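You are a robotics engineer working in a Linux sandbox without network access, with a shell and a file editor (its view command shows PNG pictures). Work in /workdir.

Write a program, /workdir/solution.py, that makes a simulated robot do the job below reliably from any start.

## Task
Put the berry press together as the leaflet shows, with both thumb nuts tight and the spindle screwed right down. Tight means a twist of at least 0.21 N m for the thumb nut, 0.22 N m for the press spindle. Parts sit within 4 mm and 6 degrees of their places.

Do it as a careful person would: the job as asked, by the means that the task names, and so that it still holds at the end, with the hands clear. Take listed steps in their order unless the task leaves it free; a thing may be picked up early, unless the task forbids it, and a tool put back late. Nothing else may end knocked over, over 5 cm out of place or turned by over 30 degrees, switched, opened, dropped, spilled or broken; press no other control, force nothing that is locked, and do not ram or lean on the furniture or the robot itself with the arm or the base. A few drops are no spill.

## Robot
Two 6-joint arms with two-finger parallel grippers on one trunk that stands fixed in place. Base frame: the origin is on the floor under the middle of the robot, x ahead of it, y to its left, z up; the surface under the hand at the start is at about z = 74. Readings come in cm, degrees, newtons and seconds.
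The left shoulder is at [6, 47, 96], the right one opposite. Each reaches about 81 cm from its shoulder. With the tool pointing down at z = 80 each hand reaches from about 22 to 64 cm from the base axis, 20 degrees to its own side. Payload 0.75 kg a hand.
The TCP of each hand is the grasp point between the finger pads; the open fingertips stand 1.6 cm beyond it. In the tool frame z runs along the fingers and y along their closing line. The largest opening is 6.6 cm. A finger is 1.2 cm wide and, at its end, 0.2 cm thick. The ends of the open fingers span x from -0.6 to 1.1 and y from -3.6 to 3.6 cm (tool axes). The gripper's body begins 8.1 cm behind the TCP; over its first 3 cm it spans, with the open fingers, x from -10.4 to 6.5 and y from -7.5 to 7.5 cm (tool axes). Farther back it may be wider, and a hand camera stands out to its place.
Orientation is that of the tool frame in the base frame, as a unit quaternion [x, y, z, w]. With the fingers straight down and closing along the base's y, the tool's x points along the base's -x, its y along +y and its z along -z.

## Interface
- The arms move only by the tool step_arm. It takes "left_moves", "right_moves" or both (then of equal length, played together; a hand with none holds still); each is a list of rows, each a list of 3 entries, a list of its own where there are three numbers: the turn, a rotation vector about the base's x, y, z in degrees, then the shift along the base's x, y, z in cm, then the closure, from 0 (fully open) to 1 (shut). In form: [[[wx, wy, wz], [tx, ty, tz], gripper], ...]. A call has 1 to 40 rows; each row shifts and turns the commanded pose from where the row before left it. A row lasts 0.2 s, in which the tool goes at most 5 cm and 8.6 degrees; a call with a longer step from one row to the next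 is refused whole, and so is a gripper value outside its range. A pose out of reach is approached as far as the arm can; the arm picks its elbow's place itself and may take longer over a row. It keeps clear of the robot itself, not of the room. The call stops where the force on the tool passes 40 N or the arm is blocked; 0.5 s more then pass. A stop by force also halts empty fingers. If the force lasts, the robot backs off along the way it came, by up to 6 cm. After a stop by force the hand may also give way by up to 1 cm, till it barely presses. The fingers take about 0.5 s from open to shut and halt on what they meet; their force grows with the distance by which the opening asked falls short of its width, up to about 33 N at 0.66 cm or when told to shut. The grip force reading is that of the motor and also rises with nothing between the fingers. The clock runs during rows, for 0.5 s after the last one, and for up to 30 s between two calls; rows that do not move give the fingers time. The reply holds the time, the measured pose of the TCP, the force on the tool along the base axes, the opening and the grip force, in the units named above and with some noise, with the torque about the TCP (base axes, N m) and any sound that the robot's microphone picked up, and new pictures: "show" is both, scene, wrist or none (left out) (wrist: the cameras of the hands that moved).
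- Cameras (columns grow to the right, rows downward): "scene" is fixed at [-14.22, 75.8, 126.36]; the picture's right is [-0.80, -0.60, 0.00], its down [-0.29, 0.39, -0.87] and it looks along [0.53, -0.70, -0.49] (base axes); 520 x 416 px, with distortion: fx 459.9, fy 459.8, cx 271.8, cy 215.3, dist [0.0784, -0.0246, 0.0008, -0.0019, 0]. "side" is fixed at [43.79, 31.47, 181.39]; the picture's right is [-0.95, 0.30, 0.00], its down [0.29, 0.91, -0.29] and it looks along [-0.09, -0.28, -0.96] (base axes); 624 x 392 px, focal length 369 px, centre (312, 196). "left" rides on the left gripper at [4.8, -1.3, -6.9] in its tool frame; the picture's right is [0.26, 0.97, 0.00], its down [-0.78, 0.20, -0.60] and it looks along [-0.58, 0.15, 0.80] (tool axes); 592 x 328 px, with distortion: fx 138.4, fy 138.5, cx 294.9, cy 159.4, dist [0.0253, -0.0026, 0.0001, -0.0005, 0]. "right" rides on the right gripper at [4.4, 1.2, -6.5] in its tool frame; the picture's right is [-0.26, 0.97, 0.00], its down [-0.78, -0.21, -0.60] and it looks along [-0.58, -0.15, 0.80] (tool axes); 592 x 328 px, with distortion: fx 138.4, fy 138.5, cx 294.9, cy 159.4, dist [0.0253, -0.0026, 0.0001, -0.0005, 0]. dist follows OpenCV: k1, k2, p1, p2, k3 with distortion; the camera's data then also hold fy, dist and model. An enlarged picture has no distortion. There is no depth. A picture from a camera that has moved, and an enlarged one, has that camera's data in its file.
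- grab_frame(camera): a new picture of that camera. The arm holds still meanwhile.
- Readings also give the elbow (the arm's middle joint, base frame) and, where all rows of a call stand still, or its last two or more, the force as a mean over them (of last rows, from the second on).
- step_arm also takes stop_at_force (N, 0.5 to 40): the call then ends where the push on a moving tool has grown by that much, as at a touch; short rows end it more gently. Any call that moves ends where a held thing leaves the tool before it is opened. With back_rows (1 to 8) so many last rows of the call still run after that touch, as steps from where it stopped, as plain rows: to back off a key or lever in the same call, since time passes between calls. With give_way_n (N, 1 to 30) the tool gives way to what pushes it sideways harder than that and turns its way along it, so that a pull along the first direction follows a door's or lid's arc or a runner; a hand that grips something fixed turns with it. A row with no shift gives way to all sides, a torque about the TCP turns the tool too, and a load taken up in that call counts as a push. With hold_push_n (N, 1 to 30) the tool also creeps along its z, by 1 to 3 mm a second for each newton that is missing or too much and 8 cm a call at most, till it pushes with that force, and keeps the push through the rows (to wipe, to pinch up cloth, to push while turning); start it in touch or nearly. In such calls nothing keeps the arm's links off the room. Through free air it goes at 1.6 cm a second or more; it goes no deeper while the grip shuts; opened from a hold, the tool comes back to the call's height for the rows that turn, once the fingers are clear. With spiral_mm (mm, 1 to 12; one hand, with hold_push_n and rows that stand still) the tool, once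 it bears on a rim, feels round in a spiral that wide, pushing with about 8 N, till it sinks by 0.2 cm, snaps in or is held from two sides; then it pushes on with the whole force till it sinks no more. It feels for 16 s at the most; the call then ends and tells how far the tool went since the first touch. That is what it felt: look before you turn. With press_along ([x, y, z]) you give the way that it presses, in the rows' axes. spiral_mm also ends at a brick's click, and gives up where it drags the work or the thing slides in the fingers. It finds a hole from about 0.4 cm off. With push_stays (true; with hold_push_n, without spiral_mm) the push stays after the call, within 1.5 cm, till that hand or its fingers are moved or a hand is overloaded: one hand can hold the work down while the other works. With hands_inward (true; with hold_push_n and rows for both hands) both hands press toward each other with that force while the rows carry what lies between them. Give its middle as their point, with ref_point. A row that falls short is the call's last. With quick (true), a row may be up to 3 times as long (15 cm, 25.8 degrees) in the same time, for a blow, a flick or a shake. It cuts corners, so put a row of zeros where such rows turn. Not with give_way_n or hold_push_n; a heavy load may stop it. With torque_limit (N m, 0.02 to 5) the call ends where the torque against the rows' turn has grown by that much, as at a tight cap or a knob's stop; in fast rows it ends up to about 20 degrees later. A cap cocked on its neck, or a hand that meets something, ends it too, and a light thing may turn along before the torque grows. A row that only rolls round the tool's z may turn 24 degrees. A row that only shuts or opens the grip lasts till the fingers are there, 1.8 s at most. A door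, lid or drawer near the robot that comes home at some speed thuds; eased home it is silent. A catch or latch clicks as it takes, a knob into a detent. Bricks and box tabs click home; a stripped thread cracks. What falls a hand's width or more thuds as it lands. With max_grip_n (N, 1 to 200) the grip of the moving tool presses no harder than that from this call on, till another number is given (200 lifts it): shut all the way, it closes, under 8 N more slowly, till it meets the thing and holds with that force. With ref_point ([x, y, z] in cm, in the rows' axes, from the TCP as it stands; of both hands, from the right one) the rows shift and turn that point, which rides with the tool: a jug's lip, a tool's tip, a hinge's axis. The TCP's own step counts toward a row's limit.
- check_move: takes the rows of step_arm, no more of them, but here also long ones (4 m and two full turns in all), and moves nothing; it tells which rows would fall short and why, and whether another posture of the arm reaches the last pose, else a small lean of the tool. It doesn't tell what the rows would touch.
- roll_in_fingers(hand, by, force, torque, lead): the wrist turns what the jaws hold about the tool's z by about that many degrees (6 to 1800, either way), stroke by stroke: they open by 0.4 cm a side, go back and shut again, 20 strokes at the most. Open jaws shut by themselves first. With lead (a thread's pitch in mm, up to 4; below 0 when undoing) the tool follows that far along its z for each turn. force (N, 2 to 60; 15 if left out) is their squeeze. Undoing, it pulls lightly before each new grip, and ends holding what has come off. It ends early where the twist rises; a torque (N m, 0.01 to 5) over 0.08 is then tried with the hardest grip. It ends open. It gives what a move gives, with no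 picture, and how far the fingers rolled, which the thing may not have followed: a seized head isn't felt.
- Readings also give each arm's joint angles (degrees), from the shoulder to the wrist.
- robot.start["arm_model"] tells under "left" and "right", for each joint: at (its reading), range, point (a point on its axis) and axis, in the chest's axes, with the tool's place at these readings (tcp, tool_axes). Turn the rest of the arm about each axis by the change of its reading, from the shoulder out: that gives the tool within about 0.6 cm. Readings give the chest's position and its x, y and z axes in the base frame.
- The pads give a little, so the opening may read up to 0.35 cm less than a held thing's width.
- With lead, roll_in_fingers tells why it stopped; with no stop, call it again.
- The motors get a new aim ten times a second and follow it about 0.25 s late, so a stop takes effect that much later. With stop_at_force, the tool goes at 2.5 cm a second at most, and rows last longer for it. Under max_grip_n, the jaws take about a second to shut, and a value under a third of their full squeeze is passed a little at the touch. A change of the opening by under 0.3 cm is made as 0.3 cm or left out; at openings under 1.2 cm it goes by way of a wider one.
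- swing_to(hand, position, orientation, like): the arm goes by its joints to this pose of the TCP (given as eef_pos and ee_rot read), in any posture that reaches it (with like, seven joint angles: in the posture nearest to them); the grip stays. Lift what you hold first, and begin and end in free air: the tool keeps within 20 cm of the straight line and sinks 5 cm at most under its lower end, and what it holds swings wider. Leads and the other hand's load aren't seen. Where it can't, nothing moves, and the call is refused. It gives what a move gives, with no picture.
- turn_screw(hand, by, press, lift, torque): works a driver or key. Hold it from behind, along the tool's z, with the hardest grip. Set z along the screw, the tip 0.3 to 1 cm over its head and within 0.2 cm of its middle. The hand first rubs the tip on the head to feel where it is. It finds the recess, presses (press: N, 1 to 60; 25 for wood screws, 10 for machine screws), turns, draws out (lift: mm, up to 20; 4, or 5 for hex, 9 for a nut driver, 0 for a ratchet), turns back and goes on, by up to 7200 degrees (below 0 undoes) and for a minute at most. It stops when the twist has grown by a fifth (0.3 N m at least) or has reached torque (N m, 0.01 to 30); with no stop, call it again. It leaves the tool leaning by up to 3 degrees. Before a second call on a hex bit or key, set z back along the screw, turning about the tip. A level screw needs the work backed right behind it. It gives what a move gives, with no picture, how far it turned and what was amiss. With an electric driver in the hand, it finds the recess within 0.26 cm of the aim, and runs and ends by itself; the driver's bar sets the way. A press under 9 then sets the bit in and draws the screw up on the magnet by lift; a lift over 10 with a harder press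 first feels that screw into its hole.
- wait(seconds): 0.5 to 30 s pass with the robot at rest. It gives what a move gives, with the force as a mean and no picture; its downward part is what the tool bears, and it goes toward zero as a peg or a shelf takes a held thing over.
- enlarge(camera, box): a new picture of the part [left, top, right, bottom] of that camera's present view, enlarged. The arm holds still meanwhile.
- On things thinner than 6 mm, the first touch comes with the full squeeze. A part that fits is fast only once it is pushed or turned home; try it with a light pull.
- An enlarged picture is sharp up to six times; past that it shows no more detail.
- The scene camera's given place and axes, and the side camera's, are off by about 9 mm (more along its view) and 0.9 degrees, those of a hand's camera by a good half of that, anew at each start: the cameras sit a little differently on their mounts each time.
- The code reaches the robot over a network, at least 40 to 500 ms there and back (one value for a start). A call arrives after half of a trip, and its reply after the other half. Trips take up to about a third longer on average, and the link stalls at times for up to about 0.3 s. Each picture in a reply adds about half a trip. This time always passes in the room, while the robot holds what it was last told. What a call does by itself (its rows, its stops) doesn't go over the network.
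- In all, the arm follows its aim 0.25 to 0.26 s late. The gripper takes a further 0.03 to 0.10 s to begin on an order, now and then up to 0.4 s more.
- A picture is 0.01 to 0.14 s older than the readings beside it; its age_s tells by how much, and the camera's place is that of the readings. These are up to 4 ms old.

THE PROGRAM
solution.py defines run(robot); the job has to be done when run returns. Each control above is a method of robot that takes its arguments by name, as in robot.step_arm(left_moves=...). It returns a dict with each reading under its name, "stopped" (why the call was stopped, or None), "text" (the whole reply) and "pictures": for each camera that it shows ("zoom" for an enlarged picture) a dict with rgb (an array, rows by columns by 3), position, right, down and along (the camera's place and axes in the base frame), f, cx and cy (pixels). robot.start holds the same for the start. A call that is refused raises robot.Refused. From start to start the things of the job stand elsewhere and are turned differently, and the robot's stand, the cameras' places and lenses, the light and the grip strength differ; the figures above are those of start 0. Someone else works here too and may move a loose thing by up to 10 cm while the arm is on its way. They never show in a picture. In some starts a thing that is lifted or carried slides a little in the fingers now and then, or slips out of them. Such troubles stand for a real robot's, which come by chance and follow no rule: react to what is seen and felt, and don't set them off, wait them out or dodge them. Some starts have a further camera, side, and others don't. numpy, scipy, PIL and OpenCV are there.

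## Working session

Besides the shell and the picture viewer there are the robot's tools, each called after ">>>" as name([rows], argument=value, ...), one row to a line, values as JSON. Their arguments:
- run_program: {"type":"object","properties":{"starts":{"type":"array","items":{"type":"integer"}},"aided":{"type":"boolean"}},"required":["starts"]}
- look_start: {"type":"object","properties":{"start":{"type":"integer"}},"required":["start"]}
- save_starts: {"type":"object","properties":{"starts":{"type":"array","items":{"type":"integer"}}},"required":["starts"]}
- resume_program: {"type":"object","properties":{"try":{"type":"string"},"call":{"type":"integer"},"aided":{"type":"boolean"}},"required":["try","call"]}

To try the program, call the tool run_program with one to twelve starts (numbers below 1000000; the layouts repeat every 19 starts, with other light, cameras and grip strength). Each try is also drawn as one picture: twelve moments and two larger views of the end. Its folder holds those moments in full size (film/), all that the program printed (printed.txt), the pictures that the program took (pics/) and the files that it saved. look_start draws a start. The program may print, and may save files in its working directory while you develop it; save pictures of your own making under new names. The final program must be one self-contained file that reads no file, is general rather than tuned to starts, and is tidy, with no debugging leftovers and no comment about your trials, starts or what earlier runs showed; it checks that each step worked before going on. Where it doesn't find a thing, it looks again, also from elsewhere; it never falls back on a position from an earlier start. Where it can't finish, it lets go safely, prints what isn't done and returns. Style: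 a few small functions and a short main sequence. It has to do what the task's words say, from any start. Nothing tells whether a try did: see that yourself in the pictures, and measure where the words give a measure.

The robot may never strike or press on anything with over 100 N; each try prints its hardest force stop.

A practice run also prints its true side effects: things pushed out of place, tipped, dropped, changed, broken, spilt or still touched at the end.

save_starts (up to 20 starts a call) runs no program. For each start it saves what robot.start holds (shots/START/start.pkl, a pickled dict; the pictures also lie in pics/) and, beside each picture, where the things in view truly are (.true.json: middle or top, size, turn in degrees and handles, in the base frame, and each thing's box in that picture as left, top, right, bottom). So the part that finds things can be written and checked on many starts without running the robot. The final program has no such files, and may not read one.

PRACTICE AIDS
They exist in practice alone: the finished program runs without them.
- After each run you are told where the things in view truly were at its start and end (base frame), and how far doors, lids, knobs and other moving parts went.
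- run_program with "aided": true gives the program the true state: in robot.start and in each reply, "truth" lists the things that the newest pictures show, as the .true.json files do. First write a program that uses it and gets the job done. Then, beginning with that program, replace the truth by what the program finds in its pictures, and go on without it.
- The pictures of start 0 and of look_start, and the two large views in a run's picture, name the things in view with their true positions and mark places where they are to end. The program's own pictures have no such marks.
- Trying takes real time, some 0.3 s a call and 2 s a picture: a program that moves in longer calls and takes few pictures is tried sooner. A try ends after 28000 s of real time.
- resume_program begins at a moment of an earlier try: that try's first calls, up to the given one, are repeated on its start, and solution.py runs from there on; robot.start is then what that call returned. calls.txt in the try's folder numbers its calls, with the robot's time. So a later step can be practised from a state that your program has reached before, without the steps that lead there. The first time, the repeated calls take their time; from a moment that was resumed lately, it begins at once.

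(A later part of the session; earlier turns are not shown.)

```bash
cd /workdir && cat dev/core.py dev/world.py
```

```text
from collections import namedtuple

import cv2
import numpy as np
from scipy.spatial import cKDTree
from scipy.spatial.transform import Rotation


# ------------------------------------------------------------------ poses (4 x 4; cm and degrees)

def shift(x=0., y=0., z=0.):
    T = np.eye(4)
    T[:3, 3] = x, y, z
    return T


def motion(steps):
    """Poses from steps: a shift and a rotation vector."""
    steps = np.array(steps, float)
    T = np.tile(np.eye(4), steps.shape[:-1] + (1, 1))
    T[..., :3, :3] = Rotation.from_rotvec(steps[..., 3:], degrees=True).as_matrix()
    T[..., :3, 3] = steps[..., :3]
    return T


def turn(axis, angles):
    """Turns about the x (0), y (1) or z (2) axis."""
    c, s = np.cos(np.radians(angles)), np.sin(np.radians(angles))
    i, j = (axis + 1) % 3, (axis + 2) % 3
    T = np.tile(np.eye(4), np.shape(angles) + (1, 1))
    T[..., i, i], T[..., i, j], T[..., j, i], T[..., j, j] = c, -s, s, c
    return T


def rx(angles): return turn(0, angles)
def ry(angles): return turn(1, angles)
def rz(angles): return turn(2, angles)


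inv, norm = np.linalg.inv, np.linalg.norm
UP = np.array([0., 0., 1.])


def unit(v):
    return v / (norm(v, axis=-1, keepdims=True) + 1e-12)


def carry(T, points):
    return np.asarray(points, float) @ np.swapaxes(T[..., :3, :3], -1, -2) + (T[:3, 3] if T.ndim == 2 else T[..., None, :3, 3])


def gap(A, B):
    """The step (world axes) from pose A to pose B."""
    between = Rotation.from_matrix(B[..., :3, :3] @ np.swapaxes(A[..., :3, :3], -1, -2))
    return np.concatenate([B[..., :3, 3] - A[..., :3, 3], between.as_rotvec(degrees=True)], -1)


def nudge(T, steps):
    """Pose T after steps in world axes."""
    U = motion(steps) @ T
    U[..., :3, 3] = T[..., :3, 3] + np.asarray(steps)[..., :3]
    return U


def lean(T):
    """Angle between a pose's z and the vertical."""
    return np.degrees(np.arccos(np.clip(T[..., 2, 2], -1, 1)))


def grid(*axes):
    return np.stack(np.meshgrid(*axes, indexing='ij'), -1).reshape(-1, len(axes))


def span(half, step):
    n = int(np.ceil(half / step - 1e-9))
    return np.arange(-n, n + 1) * step


def spread(shifts, turns, frame=shift()):
    """Covariance of a step with these deviations along and about a frame's axes."""
    change = gap(shift(), frame @ motion(np.eye(6) / 100) @ inv(frame)).T * 100
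    return change * np.r_[np.ones(3) * shifts, np.ones(3) * turns] ** 2 @ change.T


# ------------------------------------------------------------------ shapes

COLOUR = dict(  # of a side, of a top
    oak=((180, 130, 80), (225, 185, 130)), beech=((190, 155, 110), (230, 200, 150)), board=((110, 85, 65), (135, 100, 82)), table=((110, 150, 125),) * 2,
    blue=((45, 60, 75), (90, 112, 138)), steel=((65, 68, 70), (215, 215, 215)), brass=((160, 125, 35), (230, 195, 80)),
    dark=((40, 40, 42),) * 2, hole=((40, 28, 20),) * 2, rod=((100, 88, 80),) * 2, bright=((205, 205, 208),) * 2,
    shade=((50, 58, 68),) * 2)


class Solid:
    """A convex body spanned over a stack of rings of points."""

    def __init__(self, stuff, rings, smooth=False):
        rings = np.asarray(rings, float)
        self.stuff, self.points = stuff, rings.reshape(-1, 3)
        self.centre = self.points.mean(0)
        self.radius = norm(self.points - self.centre, axis=1).max()
        after = np.roll(rings, -1, 1)
        sides = np.cross(after[1:] - rings[:-1], rings[1:] - after[:-1])
        caps = np.cross(rings[[0, -1]], after[[0, -1]]).sum(1)
        normals = unit(np.vstack([sides.reshape(-1, 3), caps]))
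        on = np.vstack([rings[:-1].reshape(-1, 3), rings[[0, -1], 0]])
        self.normals = normals * np.sign(((on - self.centre) * normals).sum(1))[:, None]
        self.offsets = (self.normals * on).sum(1)
        m, n = rings.shape[:2]
        face = np.arange((m - 1) * n).reshape(m - 1, n)
        below, above = np.vstack([np.full(n, face.size), face]), np.vstack([face, np.full(n, face.size + 1)])
        self.a = np.vstack([self.points, rings[:-1].reshape(-1, 3)])
        self.b = np.vstack([after.reshape(-1, 3), rings[1:].reshape(-1, 3)])
        self.faces = np.c_[np.r_[below.ravel(), face.ravel()], np.r_[above.ravel(), np.roll(face, 1, 1).ravel()]]
        self.crease = np.r_[np.ones(m * n, bool), np.full(face.size, not smooth)]


def block(stuff, levels, at=shift()):
    """levels: (half x, half y, z) from the bottom up."""
    return Solid(stuff, carry(at, [[(x, y, z), (-x, y, z), (-x, -y, z), (x, -y, z)] for x, y, z in levels]))


def box(stuff, xs, ys, zs):
    return block(stuff, [(np.ptp(xs) / 2, np.ptp(ys) / 2, z) for z in zs], shift(np.mean(xs), np.mean(ys)))


def lathe(stuff, levels, at=shift(), n=24):
    """levels: (radius, z) from the bottom up."""
    a, k = np.arange(n) * 2 * np.pi / n, 2 / (1 + np.cos(np.pi / n))
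    return Solid(stuff, carry(at, [np.c_[k * r * np.cos(a), k * r * np.sin(a), np.full(n, z)] for r, z in levels]), True)


def ring(stuff, profile, n=8):
    """A ring of n straight walls with this cross-section (distance from the axis, z)."""
    t = np.tan(np.pi / n)
    return [Solid(stuff, carry(rz(360 * k / n), [[(r, s * t * r, z) for r, z in profile] for s in (-1, 1)])) for k in range(n)]


class Model:
    """Solids that move together, with their edges (from a to b) and a cloud of points along these."""

    def __init__(self, solids):
        self.solids = solids
        self.a, self.b, self.crease = (np.concatenate([getattr(s, k) for s in solids]) for k in ('a', 'b', 'crease'))
        self.normals = np.concatenate([s.normals[s.faces] for s in solids])
        self.centres, self.radii = np.array([s.centre for s in solids]), np.array([s.radius for s in solids])
        dense = np.vstack([np.linspace(a, b, int(norm(b - a) / 0.4) + 2) for a, b in zip(self.a, self.b)])
        self.cloud = dense[np.unique(np.round(dense / 0.5), axis=0, return_index=True)[1]]
        self.low, self.high = self.a.min(0), self.a.max(0)
        self.middle, self.corners = (self.low + self.high) / 2, grid(*np.c_[self.low, self.high])


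def cast(scene, eye, rays):
    """Depth, colour and index in the scene (a list of model and pose) of what each ray from the eye meets first."""
    depth, colour, which = np.full(len(rays), 1e3), np.zeros((len(rays), 3)), np.full(len(rays), -1)
    for index, (model, T) in enumerate(scene):
        origin, ways = carry(inv(T), eye), rays @ T[:3, :3]
        to = model.centres - origin
        near = (to * to).sum(1) - (ways @ to.T) ** 2 < model.radii ** 2
        for k in np.flatnonzero(near.any(0)):
            solid, i = model.solids[k], np.flatnonzero(near[:, k])
            slope = ways[i] @ solid.normals.T
            t = (solid.offsets - solid.normals @ origin) / np.where(slope == 0, 1e-9, slope)
            entries = np.where(slope < 0, t, -1e9)
            entry = entries.max(1)
            hit = (entry < np.where(slope >= 0, t, 1e9).min(1)) & (entry > 0) & (entry < depth[i] - 1e-4)
            lit = np.clip(solid.normals[entries[hit].argmax(1)] @ T[2, :3], 0, 1) ** 4
            i = i[hit]
            depth[i], which[i], colour[i] = entry[hit], index, np.c_[1 - lit, lit] @ COLOUR[solid.stuff]
    return depth, colour, which


# ------------------------------------------------------------------ edges in pictures

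Edges = namedtuple('Edges', 'thing point along step')


class View:
    """A picture without distortion. `read` is the camera's pose as given, `pose` as believed."""

    def __init__(self, picture):
        self.f = np.array([picture['f'], picture.get('fy', picture['f'])])
        self.c = np.array([picture['cx'], picture['cy']]) - 0.5
        rgb = np.ascontiguousarray(picture['rgb'])
        self.size, valid = np.array(rgb.shape[1::-1]), np.ones(rgb.shape[:2], np.uint8)
        if picture.get('dist') is not None:
            K = np.array([[self.f[0], 0, self.c[0]], [0, self.f[1], self.c[1]], [0, 0, 1]])
            maps = cv2.initUndistortRectifyMap(K, np.array(picture['dist'], float), None, K, tuple(self.size), cv2.CV_32FC1)
            rgb = cv2.remap(rgb, *maps, cv2.INTER_CUBIC, borderMode=cv2.BORDER_REPLICATE)
            valid = cv2.remap(valid, *maps, cv2.INTER_NEAREST)
        self.valid = cv2.erode(np.pad(valid, 1), np.ones((7, 7)))
        self.rgb, self.maps = cv2.GaussianBlur(rgb.astype(np.float32), (0, 0), 0.8), {}
        self.read = shift(*picture['position'])
        self.read[:3, :3] = Rotation.from_matrix(np.c_[picture['right'], picture['down'], picture['along']]).as_matrix()
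        self.pose = self.read

    def project(self, points):
        p = carry(inv(self.pose), points)
        return p[..., :2] / np.maximum(p[..., 2:], 0.05) * self.f + self.c

    def rays(self, pixels):
        return unit(np.c_[(pixels - self.c) / self.f, np.ones(len(pixels))]) @ self.pose[:3, :3].T

    def inside(self, pixels):
        u, v = np.clip(pixels + 1.5, 0, self.size + 1).astype(int).T
        return self.valid[v, u] > 0

    def across(self, point, along):
        """The normals of edges in the picture."""
        return unit(self.project(point + 0.01 * along) - self.project(point))[:, ::-1] * [1, -1]

    def outline(self, scene, wanted, spacing=4):
        """Points on the visible edges of the wanted things, with the step of colour to be expected at each."""
        eye, found = self.pose[:3, 3], []
        for index in wanted:
            model, T = scene[index]
            front = np.einsum('efk,ek->ef', model.normals, carry(inv(T), eye) - model.a) > 0
            edge = np.where(model.crease, front.any(1), front[:, 0] != front[:, 1])
            a, b = carry(T, model.a[edge]), carry(T, model.b[edge])
            depth = np.maximum(((a + b) / 2 - eye) @ self.pose[:3, 2], 4)
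            length = np.minimum(norm(self.project(a) - self.project(b), axis=1), 2 * norm(a - b, axis=1) * self.f[0] / depth)
            total = np.r_[0, np.cumsum(length)]
            marks = np.arange(spacing / 2, total[-1], spacing)
            k = np.searchsorted(total, marks) - 1
            found.append((np.full(len(k), index), a[k] + ((marks - total[k]) / length[k])[:, None] * (b - a)[k], unit(b - a)[k]))
        thing, point, along = (np.concatenate(x) for x in zip(*found))
        keep = self.inside(self.project(point)) & ((point - eye) @ self.pose[:3, 2] > 1)
        thing, point, along = thing[keep], point[keep], along[keep]
        pixel, across = self.project(point), self.across(point, along)
        beside = np.vstack([self.rays(pixel + s * across) for s in (-0.05, 0.05, -1.2, 1.2)])
        depth, colour, which = (x.reshape(4, len(point), *x.shape[1:]) for x in cast(scene, eye, beside))
        step = colour[1] - colour[0]
        keep = (np.abs(depth[:2].min(0) - norm(point - eye, axis=1)) < 0.15) & (which >= 0).all(0) & (norm(step, axis=1) > 18)
        keep &= norm(step - colour[3] + colour[2], axis=1) < 0.6 * norm(step, axis=1)
        return Edges(thing[keep], point[keep], along[keep], step[keep])

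    def match(self, edges, reach):
        """For each edge point: the normal, how many pixels along it the picture has that edge, and a weight."""
        across = self.across(edges.point, edges.along)
        comb = grid(np.arange(-reach - 2, reach + 3), [-1.3, 0, 1.3])
        pixels = self.project(edges.point)[:, None] + comb @ np.stack([across, across[:, ::-1] * [1, -1]], 1)
        colour = cv2.remap(self.rgb, pixels.astype(np.float32), None, cv2.INTER_LINEAR, borderMode=cv2.BORDER_REPLICATE)
        colour = colour.reshape(len(across), -1, 3, 3).mean(2)
        change = np.einsum('ntc,nc->nt', colour[:, 2:] - colour[:, :-2], unit(edges.step))
        strength = 2 * change / (colour[:, 2:] + colour[:, :-2] + 60).mean(2)
        worth = np.minimum(strength[:, 1:-1], 0.5) * (change[:, 1:-1] >= change[:, :-2]) * (change[:, 1:-1] > change[:, 2:])
        t = np.arange(-reach, reach + 1)
        i, k = np.arange(len(across)), (worth * np.exp(-(t / reach) ** 2)).argmax(1)
        before, peak, after = change[i, k], change[i, k + 1], change[i, k + 2]
        miss = t[k] + np.clip(0.5 * (before - after) / np.minimum(before - 2 * peak + after, -1e-6), -0.5, 0.5)
        return across, miss, np.clip((worth[i, k] - 0.05) / 0.2, 0, 1)

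    def pull(self, point, across, frame):
        """Pixels that edge points move along their normals per step in a frame's axes."""
        p = carry(inv(self.pose), point)
        g = across * self.f / p[:, 2:]
        way = np.c_[g, -(g * p[:, :2]).sum(1) / p[:, 2]] @ self.pose[:3, :3].T @ frame[:3, :3]
        return np.c_[way, np.radians(np.cross(carry(inv(frame), point), way))]

    def edge_map(self, tint, sector, scale):
        """A shrunken map of how strong a step of this tint and direction is near each pixel."""
        if (tint, scale) not in self.maps:
            small = cv2.resize(self.rgb, None, fx=scale, fy=scale, interpolation=cv2.INTER_AREA)
            tinted, level = small @ unit(np.array(tint, np.float32)), 4 * small.mean(2) + 120
            self.maps[tint, scale] = [cv2.Sobel(tinted, -1, *d) / level for d in ((1, 0), (0, 1))]
        if (tint, sector, scale) not in self.maps:
            (gx, gy), c, s = self.maps[tint, scale], float(np.cos(sector * np.pi / 8)), float(np.sin(sector * np.pi / 8))
            strength = np.clip((gx * c + gy * s - 1.2 * np.abs(gy * c - gx * s)) * 1000, 0, 255).astype(np.uint8)
            self.maps[tint, sector, scale] = np.pad(cv2.GaussianBlur(cv2.dilate(strength, np.ones((3, 3))), (3, 3), 0.7), 1)
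        return self.maps[tint, sector, scale]

    def rate(self, edges, moves, slack):
        """How well the edges lie on the picture's, to within `slack` pixels, after each of the moves."""
        if not len(edges.point):
            return np.zeros(len(moves))
        across, scale = self.across(edges.point, edges.along), min(1., 2. / slack)
        sectors = np.round(np.arctan2(across[:, 1], across[:, 0]) * 8 / np.pi) % 16
        tints = np.round(edges.step / np.abs(edges.step).max(1, keepdims=True))
        keys, key_of = np.unique(np.c_[tints, sectors].astype(int), axis=0, return_inverse=True)
        maps = np.array([self.edge_map(tuple(key[:3]), key[3], scale) for key in keys])
        K = np.diag([*self.f * scale, 1])
        K[:2, 2] = (self.c + 0.5) * scale + 1
        cameras = (K @ (inv(self.pose) @ moves)[:, :3]).astype(np.float32)
        points, scores = np.c_[edges.point, np.ones(len(across))].T.astype(np.float32), []
        for chunk in np.array_split(cameras, 1 + len(moves) * len(across) // 200000):
            p = chunk @ points
            u, v = (np.clip(p[:, i] / np.maximum(p[:, 2], 0.1), 0, maps.shape[2 - i] - 1).astype(np.int32) for i in (0, 1))
            scores.append(maps[key_of.ravel(), v, u].mean(1) / 255)
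        return np.concatenate(scores)
from core import *


# ------------------------------------------------------------------ the press
# The world's frame has its origin on the board, under the middle of the press's base.

BOARD_X, BOARD_Y, TABLE_Z = (-18.9, 10.9), (-38.85, 38.85), -1.2
RACK = [shift(-7.5 + 7 * i, 17 + 5.5 * j) @ rz(-90) for j in range(4) for i in range(2)]
POST_STANDS = [shift(7.5, 20), shift(7.5, 28)]
HOLDER = shift(5, -33)
RODS = [shift(y=8.6), shift(y=-8.6)]
ROD_TOP, BEAM_TOP = 16.4, 14.95


def base_solids():
    """The tray with its pockets, the rods on their blocks and the spout."""
    solids = [lathe('shade', [(7.09, 0.3), (7.09, 2.02)], n=32), lathe('blue', [(3.63, 1.9), (3.63, 2.03)])]
    solids += ring('blue', [(6.87, 0.3), (7.19, 0.3), (7.19, 2.51), (6.87, 2.51)], 32)
    solids += ring('steel', [(5.25, 2), (5.76, 2), (5.76, 3.81), (5.37, 3.81), (5.25, 3.56)])
    solids += ring('steel', [(3.33, 2), (3.75, 2), (3.75, 3.56), (3.63, 3.81), (3.33, 3.81)])
    c, s = np.cos(np.pi / 8), np.sin(np.pi / 8)
    wedge = [[(w / s, 0, z), (5.4, (w - 5.4 * s) / c, z), (5.4, (5.4 * s - w) / c, z)] for w, z in ((1.29, 2), (1.29, 3.56), (1.41, 3.81))]
    solids += [Solid('steel', carry(rz(22.5 + 45 * k), wedge)) for k in range(8)]
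    for rod in RODS:
        solids += [block('blue', [(2.14, 1.78, 0), (2.14, 1.78, 1.95)], rod), lathe('rod', [(0.39, 1.95), (0.39, 15.05)], rod, 16),
                   lathe('bright', [(0.39, 15.05), (0.39, 16.15), (0.3, ROD_TOP)], rod, 16)]
    return solids + [box('blue', (-9.97, -7.1), (-1.11, 1.11), (1.13, 2.07))]


def rack_solids():
    """The staves' racks and the spindle's holder."""
    return [lathe('oak', [(1.7, 0), (1.7, 3.2)], HOLDER), lathe('hole', [(0.7, 3.1), (0.7, 3.205)], HOLDER),
            *(block('oak', [(1.3, 1.85, 0), (1.3, 1.85, 1.38)], slot) for slot in RACK),
            *(block('hole', [(0.75, 1.3, 1.3), (0.75, 1.3, 1.385)], slot) for slot in RACK)]


FIXED = Model(base_solids() + rack_solids())
BOARD = Model([box('board', BOARD_X, BOARD_Y, (TABLE_Z, 0))])
TABLE = Model([box('table', (-150, 150), (-200, 200), (-3, TABLE_Z))])
GROUND = [(TABLE, shift()), (BOARD, shift()), (FIXED, shift())]


def floor_at(points):
    """Height of the board or the table under these points."""
    x, y = points[..., 0], points[..., 1]
    return np.where((x > BOARD_X[0]) & (x < BOARD_X[1]) & (np.abs(y) < BOARD_Y[1]), 0, TABLE_Z)


# ------------------------------------------------------------------ the gripper (tool axes)

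PAD_X, TIP_Z, WIDEST = 0.3, 1.65, 6.6
BODY = [((-1.8, 2.3), (-7.5, 7.5), (-10.7, -8.1)), ((-2.9, 3.5), (-5, 5), (-10.7, -9.7)),  # rail and its plate,
        ((2, 6.3), (-2.6, 2.6), (-10.8, -7.8)), ((-10.4, 0), (-2.4, 2.4), (-15.5, -8.8)),  # the two cameras,
        ((-3, 3), (-3, 3), (-24, -10))]                                                    # the wrist
BODY_MODEL = Model([box('dark', *limits) for limits in BODY])


def finger(side):
    """Its end, and the rest."""
    rings = [[(x, side * y, z) for x, y in ((x0, inner), (x1, inner), (x1, outer), (x0, outer))] for x0, x1, inner, outer, z in
             ((-0.2, 0.81, 0, 0.115, TIP_Z), (-1.98, 1.9, 0.49, 2.28, -3.52), (-2.6, 3.2, 0.6, 2.9, -5), (-2.4, 3, 0.6, 2.9, -8.1))]
    return Model([Solid('dark', rings[:2])]), Model([Solid('dark', rings[1:3]), Solid('dark', rings[2:])])


FINGERS = [(finger(side)[piece], side) for piece in (0, 1) for side in (1, -1)]


def gripper_room(points, opening):
    """About how far points (tool axes) are from the gripper; its body counts as 3 mm larger."""
    x, y, z = points[..., 0], np.abs(points[..., 1]), points[..., 2]
    back, out = np.minimum(TIP_Z - z, 6.5), y - opening / 2
    room = np.maximum(np.maximum(np.abs(z + 3.2) - 4.85, np.abs(x - PAD_X) - 0.6 - 0.2 * back - 0.02 * back ** 2), np.maximum(-out, out - 0.2 - 0.38 * back))
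    for (x0, x1), (_, y1), (z0, z1) in BODY:
        room = np.minimum(room, np.maximum(np.maximum(np.maximum(x0 - x, x - x1), np.maximum(z0 - z, z - z1)), y - y1) - 0.3)
    return room


def open_room(points):
    """How far points are from the board, the table and the leaflet that leans behind them."""
    return np.minimum(points[..., 2] - floor_at(points), 13.5 + 0.55 * points[..., 2] - points[..., 0])


def tool_room(tools, openings, cloud):
    """The least distance from the gripper to its surroundings, for each tool pose."""
    openings = np.broadcast_to(openings, len(tools))
    tips = grid([-0.3, 0.9], [-0.5, 0.5], [TIP_Z]) * np.c_[np.ones(len(tools)), openings + 0.4, np.ones(len(tools))][:, None]
    room = np.minimum(open_room(carry(tools, tips)).min(1), open_room(carry(tools, BODY_MODEL.a[:, :3])).min(1) - 0.3)
    for i, (tool, opening) in enumerate(zip(tools, openings)):
        if room[i] > 0:
            points = (cloud - tool[:3, 3]) @ tool[:3, :3]
            near = points[(points[:, 2] < 3) & (np.abs(points[:, 1]) < 9)]
            room[i] = gripper_room(near, opening).min(initial=room[i])
    return room


# ------------------------------------------------------------------ the parts

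Spot = namedtuple('Spot', 'pose rise rest cost', defaults=(0, None, 0))
Spot.__doc__ = """Where a part is let go, how far it slides down to get there, how it rests then, and how little that is liked."""
PLAY = 0.9  # the fingers open this much wider than what they take


class Kind:
    """A sort of part: its shape, how often it repeats in a turn, how it rests on a flat, and its grasps.

    holds: (frame whose y is the closing line, width, distance of that frame past the TCP, cost)."""

    def __init__(self, name, solids, repeats, rests, holds):
        self.name, self.model, self.round = name, Model(solids), repeats > 2
        inner = [(s.centre + 0.75 * (point - s.centre), s.stuff) for s in solids if s.stuff != 'hole' for point in Model([s]).cloud]
        self.samples, stuffs = map(np.array, zip(*(inner[int(k)] for k in np.linspace(0, len(inner) - 1, 60))))
        self.stuffs, self.stuff_of = np.unique(stuffs, return_inverse=True)
        self.turns = rz(np.arange(repeats) * 360 / repeats)
        self.rests = [shift(z=-carry(T, self.model.a)[:, 2].min()) @ T for T in rests]
        tilts = ry(np.arange(0, 360, 7.5))
        grasps = np.concatenate([frame @ tilts @ shift(-PAD_X, 0, -depth) for frame, _, depth, _ in holds])
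        widths, costs = (np.repeat([hold[k] for hold in holds], len(tilts)) for k in (1, 3))
        free = gripper_room(carry(inv(grasps), self.model.cloud), widths[:, None] + 0.3).min(1) > 0.1
        self.grasps, self.widths, self.costs = grasps[free], widths[free], costs[free]

    def nearest(self, pose, to):
        """Of the poses that look the same as `pose`, the one that is turned most like `to`."""
        if not self.round:
            alike = pose @ self.turns
            return alike[np.einsum('nij,ij->n', alike[:, :3, :3], to[:3, :3]).argmax()]
        R = pose[:3, :3].T @ to[:3, :3]
        return pose @ rz(np.degrees(np.arctan2(R[1, 0] - R[0, 1], R[0, 0] + R[1, 1])))


def bore(radius, height, at=shift()):
    return lathe('hole', [(radius, -0.005), (radius, height + 0.005)], at, 16)


STAVE = Kind('stave', [block('oak', [(0.7, 1.25, 0), (0.7, 1.25, 6.38)]), block('oak', [(0.38, 1.25, 6.38), (0.38, 1.25, 7.65), (0.13, 1.05, 8.2)])],
             2, [rx(90), ry(90)],
             [(shift(z=5.6) @ rz(90), 1.4, 0.8, 0), (shift(z=7.2) @ rz(90), 0.76, 1.0, 0.5), (shift(z=5.6), 2.5, 0.8, 0.3), (shift(z=7.0), 2.5, 1.0, 0.6)])
HOOP = Kind('hoop', ring('steel', [(4.94, 0), (5.47, 0), (5.47, 1.6), (4.94, 1.6)]) + [box('steel', (s * 5.4, s * 8.07), (-0.68, 0.68), (0, 1.6)) for s in (-1, 1)],
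            2, [shift()], [(shift(x, 0, 0.95), 1.36, 1.05, 0) for x in (-6.7, 6.7)])
RAM = Kind('ram', [lathe('beech', [(2.85, 0), (3.19, 0.34), (3.19, 1.4)], n=32), lathe('beech', [(1.2, 1.4), (1.2, 9.5)])],
           24, [shift(), ry(102)], [(shift(z=8.2), 2.4, 0.7, 0), (shift(z=6), 2.4, 0.7, 0.3)])
POST = Kind('post', [lathe('oak', [(1.2, 0), (1.2, 11)]), bore(0.44, 11)],
            24, [shift(), ry(90)], [(shift(z=z), 2.4, 0.4, cost) for z, cost in ((9.5, 0.3), (7.5, 0), (5.5, 0.1))])
BEAM = Kind('beam', [box('blue', (-1.6, 1.6), (-10.2, 10.2), (0, 2)), bore(0.65, 2)] + [bore(0.47, 2, rod) for rod in RODS],
            2, [shift(), ry(90)],
            [(shift(0, y, 1.1) @ rz(90), 3.2, 0.9, (y / 4) ** 2) for y in span(6, 2)] + [(shift(x, 0, 1) @ rx(90), 2, 0.9, 0) for x in (-0.7, 0.7)])
NUT = Kind('nut', [lathe('brass', [(0.78, 0), (0.78, 0.5)]), lathe('brass', [(1.42, 0.5), (1.42, 1.6)]), bore(0.4, 1.6)],
           24, [shift(), ry(90), ry(180)], [(shift(z=1.05), 2.84, 1.0, 0)])
SPINDLE = Kind('spindle', [block('beech', [(3, 0.55, 5.2), (3.2, 0.75, 5.4), (3.2, 0.75, 6.8), (3, 0.55, 7)]), lathe('bright', [(1.1, 3.05), (1.1, 5.2)]),
                           lathe('bright', [(0.3, 0), (0.59, 0.68), (0.59, 3.05)], n=16)],
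               2, [rx(90)], [(shift(z=6.1), 1.5, 0.8, 0), (shift(z=3.9) @ rz(90), 2.2, 0.9, 0.3)])

SEATS = {  # in the leaflet's order
    STAVE: [Spot(rz(45 * k) @ shift(4.5, 0, 2), 1.8) for k in range(8)],
    HOOP: [Spot(shift(z=8.38), 1.8)],
    RAM: [Spot(shift(z=2), 8.2)],
    POST: [Spot(rod @ shift(z=1.95), ROD_TOP - 1.95) for rod in RODS],
    BEAM: [Spot(shift(z=BEAM_TOP - 2), ROD_TOP - BEAM_TOP + 2)],
    NUT: [Spot(rod @ shift(z=BEAM_TOP), ROD_TOP - BEAM_TOP) for rod in RODS],
    SPINDLE: [Spot(shift(z=BEAM_TOP - 3.05), 3.05)]}
SOCKETS = {STAVE: [Spot(slot, 1.4) for slot in RACK], SPINDLE: [Spot(HOLDER @ shift(z=0.15) @ rz(a), 3.05) for a in range(0, 180, 20)]}


class Part:
    """doubt: the covariance of a step in the part's own axes. seat: its place in the press, once it is there."""

    def __init__(self, kind, pose, doubt):
        self.kind, self.pose, self.doubt, self.seat = kind, pose, 0, None
        self.loosen(doubt)

    def loosen(self, doubt):
        told = np.r_[np.ones(5), not self.kind.round]
        self.doubt = (self.doubt + doubt) * np.outer(told, told)

    @property
    def middle(self):
        return carry(self.pose, self.kind.model.middle)

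    @property
    def corners(self):
        return carry(self.pose, self.kind.model.corners)

    def socket(self):
        """The seat or socket that the part stands in, if any."""
        spots = SEATS[self.kind] + SOCKETS.get(self.kind, [])
        return next((spot for spot in spots if norm(carry(spot.pose, self.kind.model.middle) - self.middle) < 1.5 and lean(self.pose) < 20), None)
```

```bash
cd /workdir && cat dev/arm.py dev/plan.py
```

```text
from world import *


# ------------------------------------------------------------------ one arm
# Joints: waist, shoulder (from upright), elbow (from straight), forearm roll, wrist pitch, wrist roll.

STICTION = np.array([0.12, 0.85, 0.35, 0.12, 0.15, 0.12])  # how far a joint's aim must lead it before it moves


def ease(s):
    s = np.clip(s, 0, 1)
    return s * s * (3 - 2 * s)


class Hand:
    """An arm with its gripper and camera, in the world's frame.

    errors: true less read, as learnt from the pictures: six joints, the shoulder's place, a step of the camera's mount."""

    def __init__(self, robot, side, base):
        self.robot, self.side, self.base = robot, side, base
        model = robot.start['arm_model'][side]
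        points = np.array(model['point'] + [model['tcp']])[[1, 3, 5, 7]]
        self.shoulder, self.lengths = points[0] + robot.start['chest position'], norm(np.diff(points, axis=0), axis=1)
        self.first_doubt = np.diag(np.square([1.5, 1.5, 2, 4, 3, 4, 1.2, 1.2, 0.6, 0, 0, 0, 0, 0, 0]))
        self.errors, self.doubt = np.zeros(15), self.first_doubt + np.diag(np.square([0] * 9 + [0.35, 0.35, 0.6, 0.4, 0.4, 0.4]))
        self.closure, self.load, self.hold = 0., None, None
        self.read, self.lead = self.solve(self.read_pose(robot.start)), np.zeros(6)
        self.note(robot.start)
        self.mount = inv(self.read_pose(robot.start)) @ View(robot.start['pictures'][side]).read
        self.lens = View(robot.start['pictures'][side])

    # -- kinematics in the robot's base frame, and in the world's

    def chain(self, q):
        upper, fore, hand = self.lengths
        waist, shoulder, elbow, roll, pitch, twist = np.moveaxis(q, -1, 0)
        return shift(*self.shoulder) @ rz(waist) @ ry(shoulder) @ shift(z=upper) @ ry(elbow) @ shift(z=fore) @ rz(roll) @ ry(pitch) @ shift(z=hand) @ rz(twist)

    def solve(self, T):
        upper, fore, hand = self.lengths
        x, y, z = np.moveaxis(T[..., :3, 3] - hand * T[..., :3, 2] - self.shoulder, -1, 0)
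        elbow = np.arccos(np.clip((x * x + y * y + z * z - upper ** 2 - fore ** 2) / (2 * upper * fore), -1, 1))
        shoulder = np.arctan2(np.hypot(x, y), z) - np.arctan2(fore * np.sin(elbow), upper + fore * np.cos(elbow))
        R = ry(-np.degrees(shoulder + elbow)) @ rz(-np.degrees(np.arctan2(y, x))) @ T
        return np.degrees(np.stack([np.arctan2(y, x), shoulder, elbow, np.arctan2(R[..., 1, 2], R[..., 0, 2]),
                                    np.arccos(np.clip(R[..., 2, 2], -1, 1)), np.arctan2(R[..., 2, 1], -R[..., 2, 0])], -1))

    def tool_at(self, read, errors=None):
        errors = self.errors if errors is None else errors
        return self.base @ shift(*errors[6:9]) @ self.chain(read + errors[:6])

    def camera_at(self, read, errors=None):
        errors = self.errors if errors is None else errors
        return self.tool_at(read, errors) @ self.mount @ motion(errors[9:])

    def joints_for(self, tools):
        """The readings at which the tool truly has these poses."""
        return self.solve(inv(self.base @ shift(*self.errors[6:9])) @ tools) - self.errors[:6]

    def slopes(self):
        """Steps of the camera, in its own axes, per unit of each error."""
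        moved = np.array([self.camera_at(self.read, self.errors + 0.01 * e) for e in np.eye(15)])
        return gap(shift(), inv(self.camera_at(self.read)) @ moved).T / 0.01

    @property
    def pose(self):
        return self.tool_at(self.read)

    def strain(self, tools):
        """How awkward these tool poses are for the arm; infinite where it can't hold them well."""
        _, shoulder, elbow, roll, pitch, twist = np.moveaxis(self.joints_for(tools), -1, 0)
        cost = (np.maximum(48 - elbow, 0) / 16) ** 2 + ((180 - lean(tools)) / 40) ** 2 + (roll / 60) ** 2 + (20 / pitch) ** 2 + (twist / 150) ** 4
        fine = (elbow > 26) & (elbow < 135) & (shoulder < 77) & (np.abs(roll) < 150) & (pitch > 16) & (pitch < 118) & (np.abs(twist) < 165)
        return np.where(fine & (lean(tools) > 95), cost, np.inf)

    # -- readings

    def read_pose(self, reply):
        T = shift(*reply[self.side + '_eef_pos'])
        T[:3, :3] = Rotation.from_quat(reply[self.side + '_ee_rot']).as_matrix()
        return T

    def moved_to(self, read):
        travel = np.abs(read - self.read).max() / 30
        self.doubt = self.doubt + np.diag(np.square([0.1] * 6 + [0.06] * 3 + [0] * 6)) * (0.1 + travel)
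        self.lead, self.read = self.lead - (read - self.read), read
        self.carry_load()

    def carry_load(self):
        if self.load:
            self.load.pose = self.pose @ self.hold

    def note(self, reply):
        self.moved_to(self.solve(self.read_pose(reply)))
        self.opening, self.torque = reply[self.side + '_finger_gap'], np.array(reply[self.side + '_ft_torque'])

    # -- moving

    def follow(self, path, touching=False, **options):
        """Runs through joint readings, a row each, with every joint's aim leading by its stiction.

        `lead` keeps track of that lead; while touching it also holds what the soft joints give way."""
        aims, lead, turned_at = [self.read + self.lead], self.lead, self.read
        for q in path:
            moves = np.abs(q - turned_at) > 0.04
            lead, turned_at = np.where(moves, np.sign(q - turned_at) * STICTION, np.clip(lead, -STICTION, STICTION)), np.where(moves, q, turned_at)
            aims.append(q + lead)
        poses = self.chain(np.array(aims))
        steps = gap(poses[:-1], poses[1:])
        parts = np.ceil(np.maximum(norm(steps[:, :3], axis=1) / 4.9, norm(steps[:, 3:], axis=1) / 8.5) + 1e-6).astype(int)
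        rows = [[list(step[3:]), list(step[:3]), self.closure] for step in np.repeat(steps / parts[:, None], parts, axis=0)]
        self.lead = aims[-1] - self.read
        for first in range(0, len(rows), 40):
            reply = self.robot.step_arm(**{self.side + '_moves': rows[first:first + 40]}, **options)
            self.note(reply)
            if reply['stopped']:
                self.lead = np.zeros(6)
                return reply['stopped']
        if not touching:
            self.lead = np.clip(self.lead, -STICTION, STICTION)

    def line(self, goal, pace=1.5):
        """Joint readings along the straight way to a pose, at about `pace` cm a row."""
        step = gap(self.pose, goal)
        rows = 1 + int(np.ceil(max(norm(step[:3]) / pace, norm(step[3:]) / 4)))
        return self.joints_for(nudge(self.pose, ease(np.arange(1, rows + 1) / rows)[:, None] * step))

    def move(self, goal, within=0.3, point=(0, 0, 0), pace=1.5):
        """Goes straight to a pose, and on till this point of the tool is that close to its place sideways."""
        for _ in range(5):
            miss = carry(goal, point) - carry(self.pose, point)
            if norm(miss * [1, 1, 0.4]) < within and norm(gap(self.pose, goal)[3:]) < 0.5 + 4 * within:
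                return True
            if self.follow(self.line(goal, pace)):
                return False
        return norm(gap(self.pose, goal)[:3]) < 0.5 + within

    def open_to(self, opening, **options):
        self.closure = float(np.clip(1 - opening / WIDEST, 0, 1))
        self.note(self.robot.step_arm(**{self.side + '_moves': [[[0, 0, 0], [0, 0, 0], self.closure]]}, **options))

    def picture(self, points=None):
        """What the hand's camera sees; enlarged to these points, if any are given."""
        if points is None:
            view = View(self.robot.grab_frame(camera=self.side)['pictures'][self.side])
        else:
            size, self.lens.pose = self.lens.size, self.camera_at(self.read)
            pixels = np.clip(self.lens.project(points), 0, size)
            half = size / 2 * np.clip(((np.ptp(pixels, axis=0) + 16) / size).max(), 1 / 5, 1)
            middle = np.clip((pixels.min(0) + pixels.max(0)) / 2, half, size - half)
            frame = np.round(np.r_[middle - half, middle + half]).astype(int).tolist()
            view = View(self.robot.enlarge(camera=self.side, box=frame)['pictures']['zoom'])
        return self.own(view)

    def own(self, view):
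        self.moved_to(self.solve(view.read @ inv(self.mount)))
        view.hand, view.joints, view.opening, view.pose = self, self.read, self.opening, self.camera_at(self.read)
        return view
from arm import *


# ------------------------------------------------------------------ planning

Hop = namedtuple('Hop', 'hand grasp width spot goal')
Hop.__doc__ = """One pick and place: the tool's pose in the part's axes, and the part's pose where it is let go."""


def way_out(tools):
    """The way on which open fingers leave what lies between them: as nearly up as their closing line allows."""
    closing = tools[..., :3, 1]
    return unit(UP - closing * closing[..., 2:])


def backed(tools, distance):
    result = tools.copy()
    result[..., :3, 3] += way_out(tools) * np.asarray(distance)[..., None]
    return result


def hover_height(kind, pose, tools):
    """How far the fingers have to back off to be clear of the part."""
    tips = tools[..., :3, 3] + TIP_Z * tools[..., :3, 2]
    return np.clip(carry(pose, kind.model.cloud)[:, 2].max() - tips[..., 2] + 1.5, 3, 8)


def levelled(kind, pose):
    """A round part's pose, spun so that its y is level."""
    side = np.cross(UP, pose[:3, 2])
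    if not kind.round or norm(side) < 0.03:
        return pose
    x, y, _ = side @ pose[:3, :3]
    return pose @ rz(np.degrees(np.arctan2(-x, y)))


def grasp_costs(hand, kind, pose, rise, cloud):
    """The cost of every grasp (rows) on every look-alike (columns) of a part at this pose."""
    tools = pose @ kind.turns @ kind.grasps[:, None]
    costs = hand.strain(tools) + (np.abs(tools[..., 2, 1]) / 0.5) ** 2
    some = np.nonzero(costs < 12)
    tools, opening = tools[some], kind.widths[some[0]] + PLAY
    stages = [tools, backed(tools, 1.2), backed(tools, hover_height(kind, pose, tools)), shift(z=rise / 2 + 0.7) @ tools, shift(z=rise + 1.5) @ tools]
    cost = np.max([costs[some]] + [hand.strain(stage) for stage in (stages[2], stages[4])], axis=0)
    cloud = cloud[norm(cloud - pose[:3, 3], axis=1) < 26 + rise]
    room = np.where(cost < 12, 2., 0)
    for k, stage in enumerate(stages):
        free = room > 0.1
        around = np.vstack([cloud, carry(pose, kind.model.cloud)]) if k in (1, 2) else cloud
        room[free] = np.minimum(room[free], tool_room(stage[free], opening[free], around))
    costs = np.full(costs.shape, np.inf)
    costs[some] = np.where(room > 0.1, cost + (0.25 / np.maximum(room, 0.1)) ** 2, np.inf)
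    return costs


def parking(kind, cloud):
    """Free spots where a part can be put down, to be taken again otherwise or by the other hand."""
    around = cKDTree(cloud[cloud[:, 2] > 0.3])
    spots = [spot for spot in SOCKETS.get(kind, []) if around.query(carry(spot.pose, [0, 0, 5.5]))[0] > 1.6]
    places = sorted(grid(np.arange(-16, 9, 3), np.arange(-30, 31, 3)), key=lambda p: np.hypot(p[0] + 14, p[1]))
    for index, rest in enumerate(kind.rests[:2] if kind not in SOCKETS else []):
        for yaw in [0] if kind.round and not index else range(0, 360 if kind.round else 180, 30):
            chosen = []
            for x, y in places:
                pose = shift(x, y) @ rz(yaw) @ rest
                points = carry(pose, kind.model.cloud[::3])
                if len(chosen) < 4 and all(np.hypot(x - u, y - v) > 8 for u, v in chosen) and floor_at(points * 1.03).min() == 0 \
                        and around.query(points, distance_upper_bound=2.5)[0].min() > 2.5:
                    chosen.append((x, y))
                    spots.append(Spot(pose, cost=3 * index))
    return spots


def plan(hands, part, seat, cloud):
    """The first hop of the cheapest chain of hops that brings the part to its seat, or None."""
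    kind = part.kind
    start = Spot(levelled(kind, part.pose), part.socket().rise if part.socket() else 0)
    spots, tables = [], []
    for batch in (lambda: [start, seat]), (lambda: parking(kind, cloud)):
        for spot in batch():
            spots.append(spot)
            tables.append([grasp_costs(hand, kind, spot.pose, spot.rise, cloud) for hand in hands])
        best = np.min(tables, axis=3)
        hops = best[:, None] + best + kind.costs + np.array([spot.cost + 4 for spot in spots])[:, None, None]
        cheapest, onward = hops.min((2, 3)), np.where(np.arange(len(spots)) == 1, 0, np.inf)
        for _ in range(3):
            onward = np.minimum(onward, (cheapest + onward).min(1))
        to = (cheapest[0] + onward).argmin()
        if cheapest[0, to] + onward[to] < 11:
            break
    if np.isfinite(cheapest[0, to] + onward[to]):
        h, g = np.unravel_index(hops[0, to].argmin(), hops.shape[2:])
        taken, put = (kind.turns[tables[k][h][g].argmin()] for k in (0, to))
        grasp = inv(part.pose) @ start.pose @ taken @ kind.grasps[g]
        return Hop(hands[h], grasp, kind.widths[g], spots[to], spots[to].pose @ put @ kind.grasps[g] @ inv(grasp))


def route(hand, goal, cloud):
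    """Joint readings for a way through free air to these, raised as far as is needed to pass over things."""
    def path(rise, rows):
        s = np.arange(1, rows + 1)[:, None] / rows
        wait = 0.12 if rise else 0
        return hand.read + (goal - hand.read) * ease((s - wait) / (1 - 2 * wait)) + ease(np.minimum(s, 1 - s) / 0.3) * rise * np.array([0, -1, 0, 0, 0.4, 0])

    def room(tools):
        free = tool_room(tools, max(hand.opening, WIDEST * (1 - hand.closure)), cloud)
        if hand.load:
            points = carry(tools @ hand.hold, hand.load.kind.model.cloud[::2])
            free = np.minimum(free, np.minimum(tree.query(points, distance_upper_bound=3)[0], open_room(points)).min(1))
        return free

    tree, ends = cKDTree(cloud), hand.tool_at(np.array([hand.read, goal]))
    tried = []
    for rise in (0, 3, 6, 10, 15, 22):
        tools = hand.tool_at(path(rise, 40))
        from_ends = norm(tools[:, None, :3, 3] - ends[:, :3, 3], axis=2)
        lack = (np.minimum(1.5, (np.minimum(room(ends), 1.5) - 0.3 + 0.2 * from_ends).min(1)) - room(tools)).max()
        steps = gap(tools[:-1], tools[1:])
        tried.append((lack, rise, 1 + int(40 * max(norm(steps[:, :3], axis=1).max() / 4, norm(steps[:, 3:], axis=1).max() / 8))))
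        if lack < 0:
            break
    _, rise, rows = min(tried)
    return path(rise, max(rows, 3))


def viewpoint(hand, target, distance, cloud, slant=0):
    """Joint readings at which the hand's camera has the target in clear view, about `slant` degrees from above."""
    way, tilt, roll, extra = grid(np.arange(0, 360, 15), np.arange(0, 76, 7.5), np.arange(0, 360, 30), [0, 4, 8, 14]).T
    tools = shift(*target) @ rz(way) @ ry(180 - tilt) @ rz(roll) @ motion(np.outer(distance + extra, [0, 0, -1, 0, 0, 0])) @ ry(8) @ shift(*-hand.mount[:3, 3])
    costs = hand.strain(tools) + ((tilt - slant) / 20) ** 2 + extra / 4 + (norm(hand.joints_for(tools) - hand.read, axis=1) / 120) ** 2
    order = np.argsort(costs)[:min(300, np.isfinite(costs).sum())]
    free = order[tool_room(tools[order], WIDEST, cloud) > 3]
    return hand.joints_for(tools[free[0]]) if len(free) else None
```

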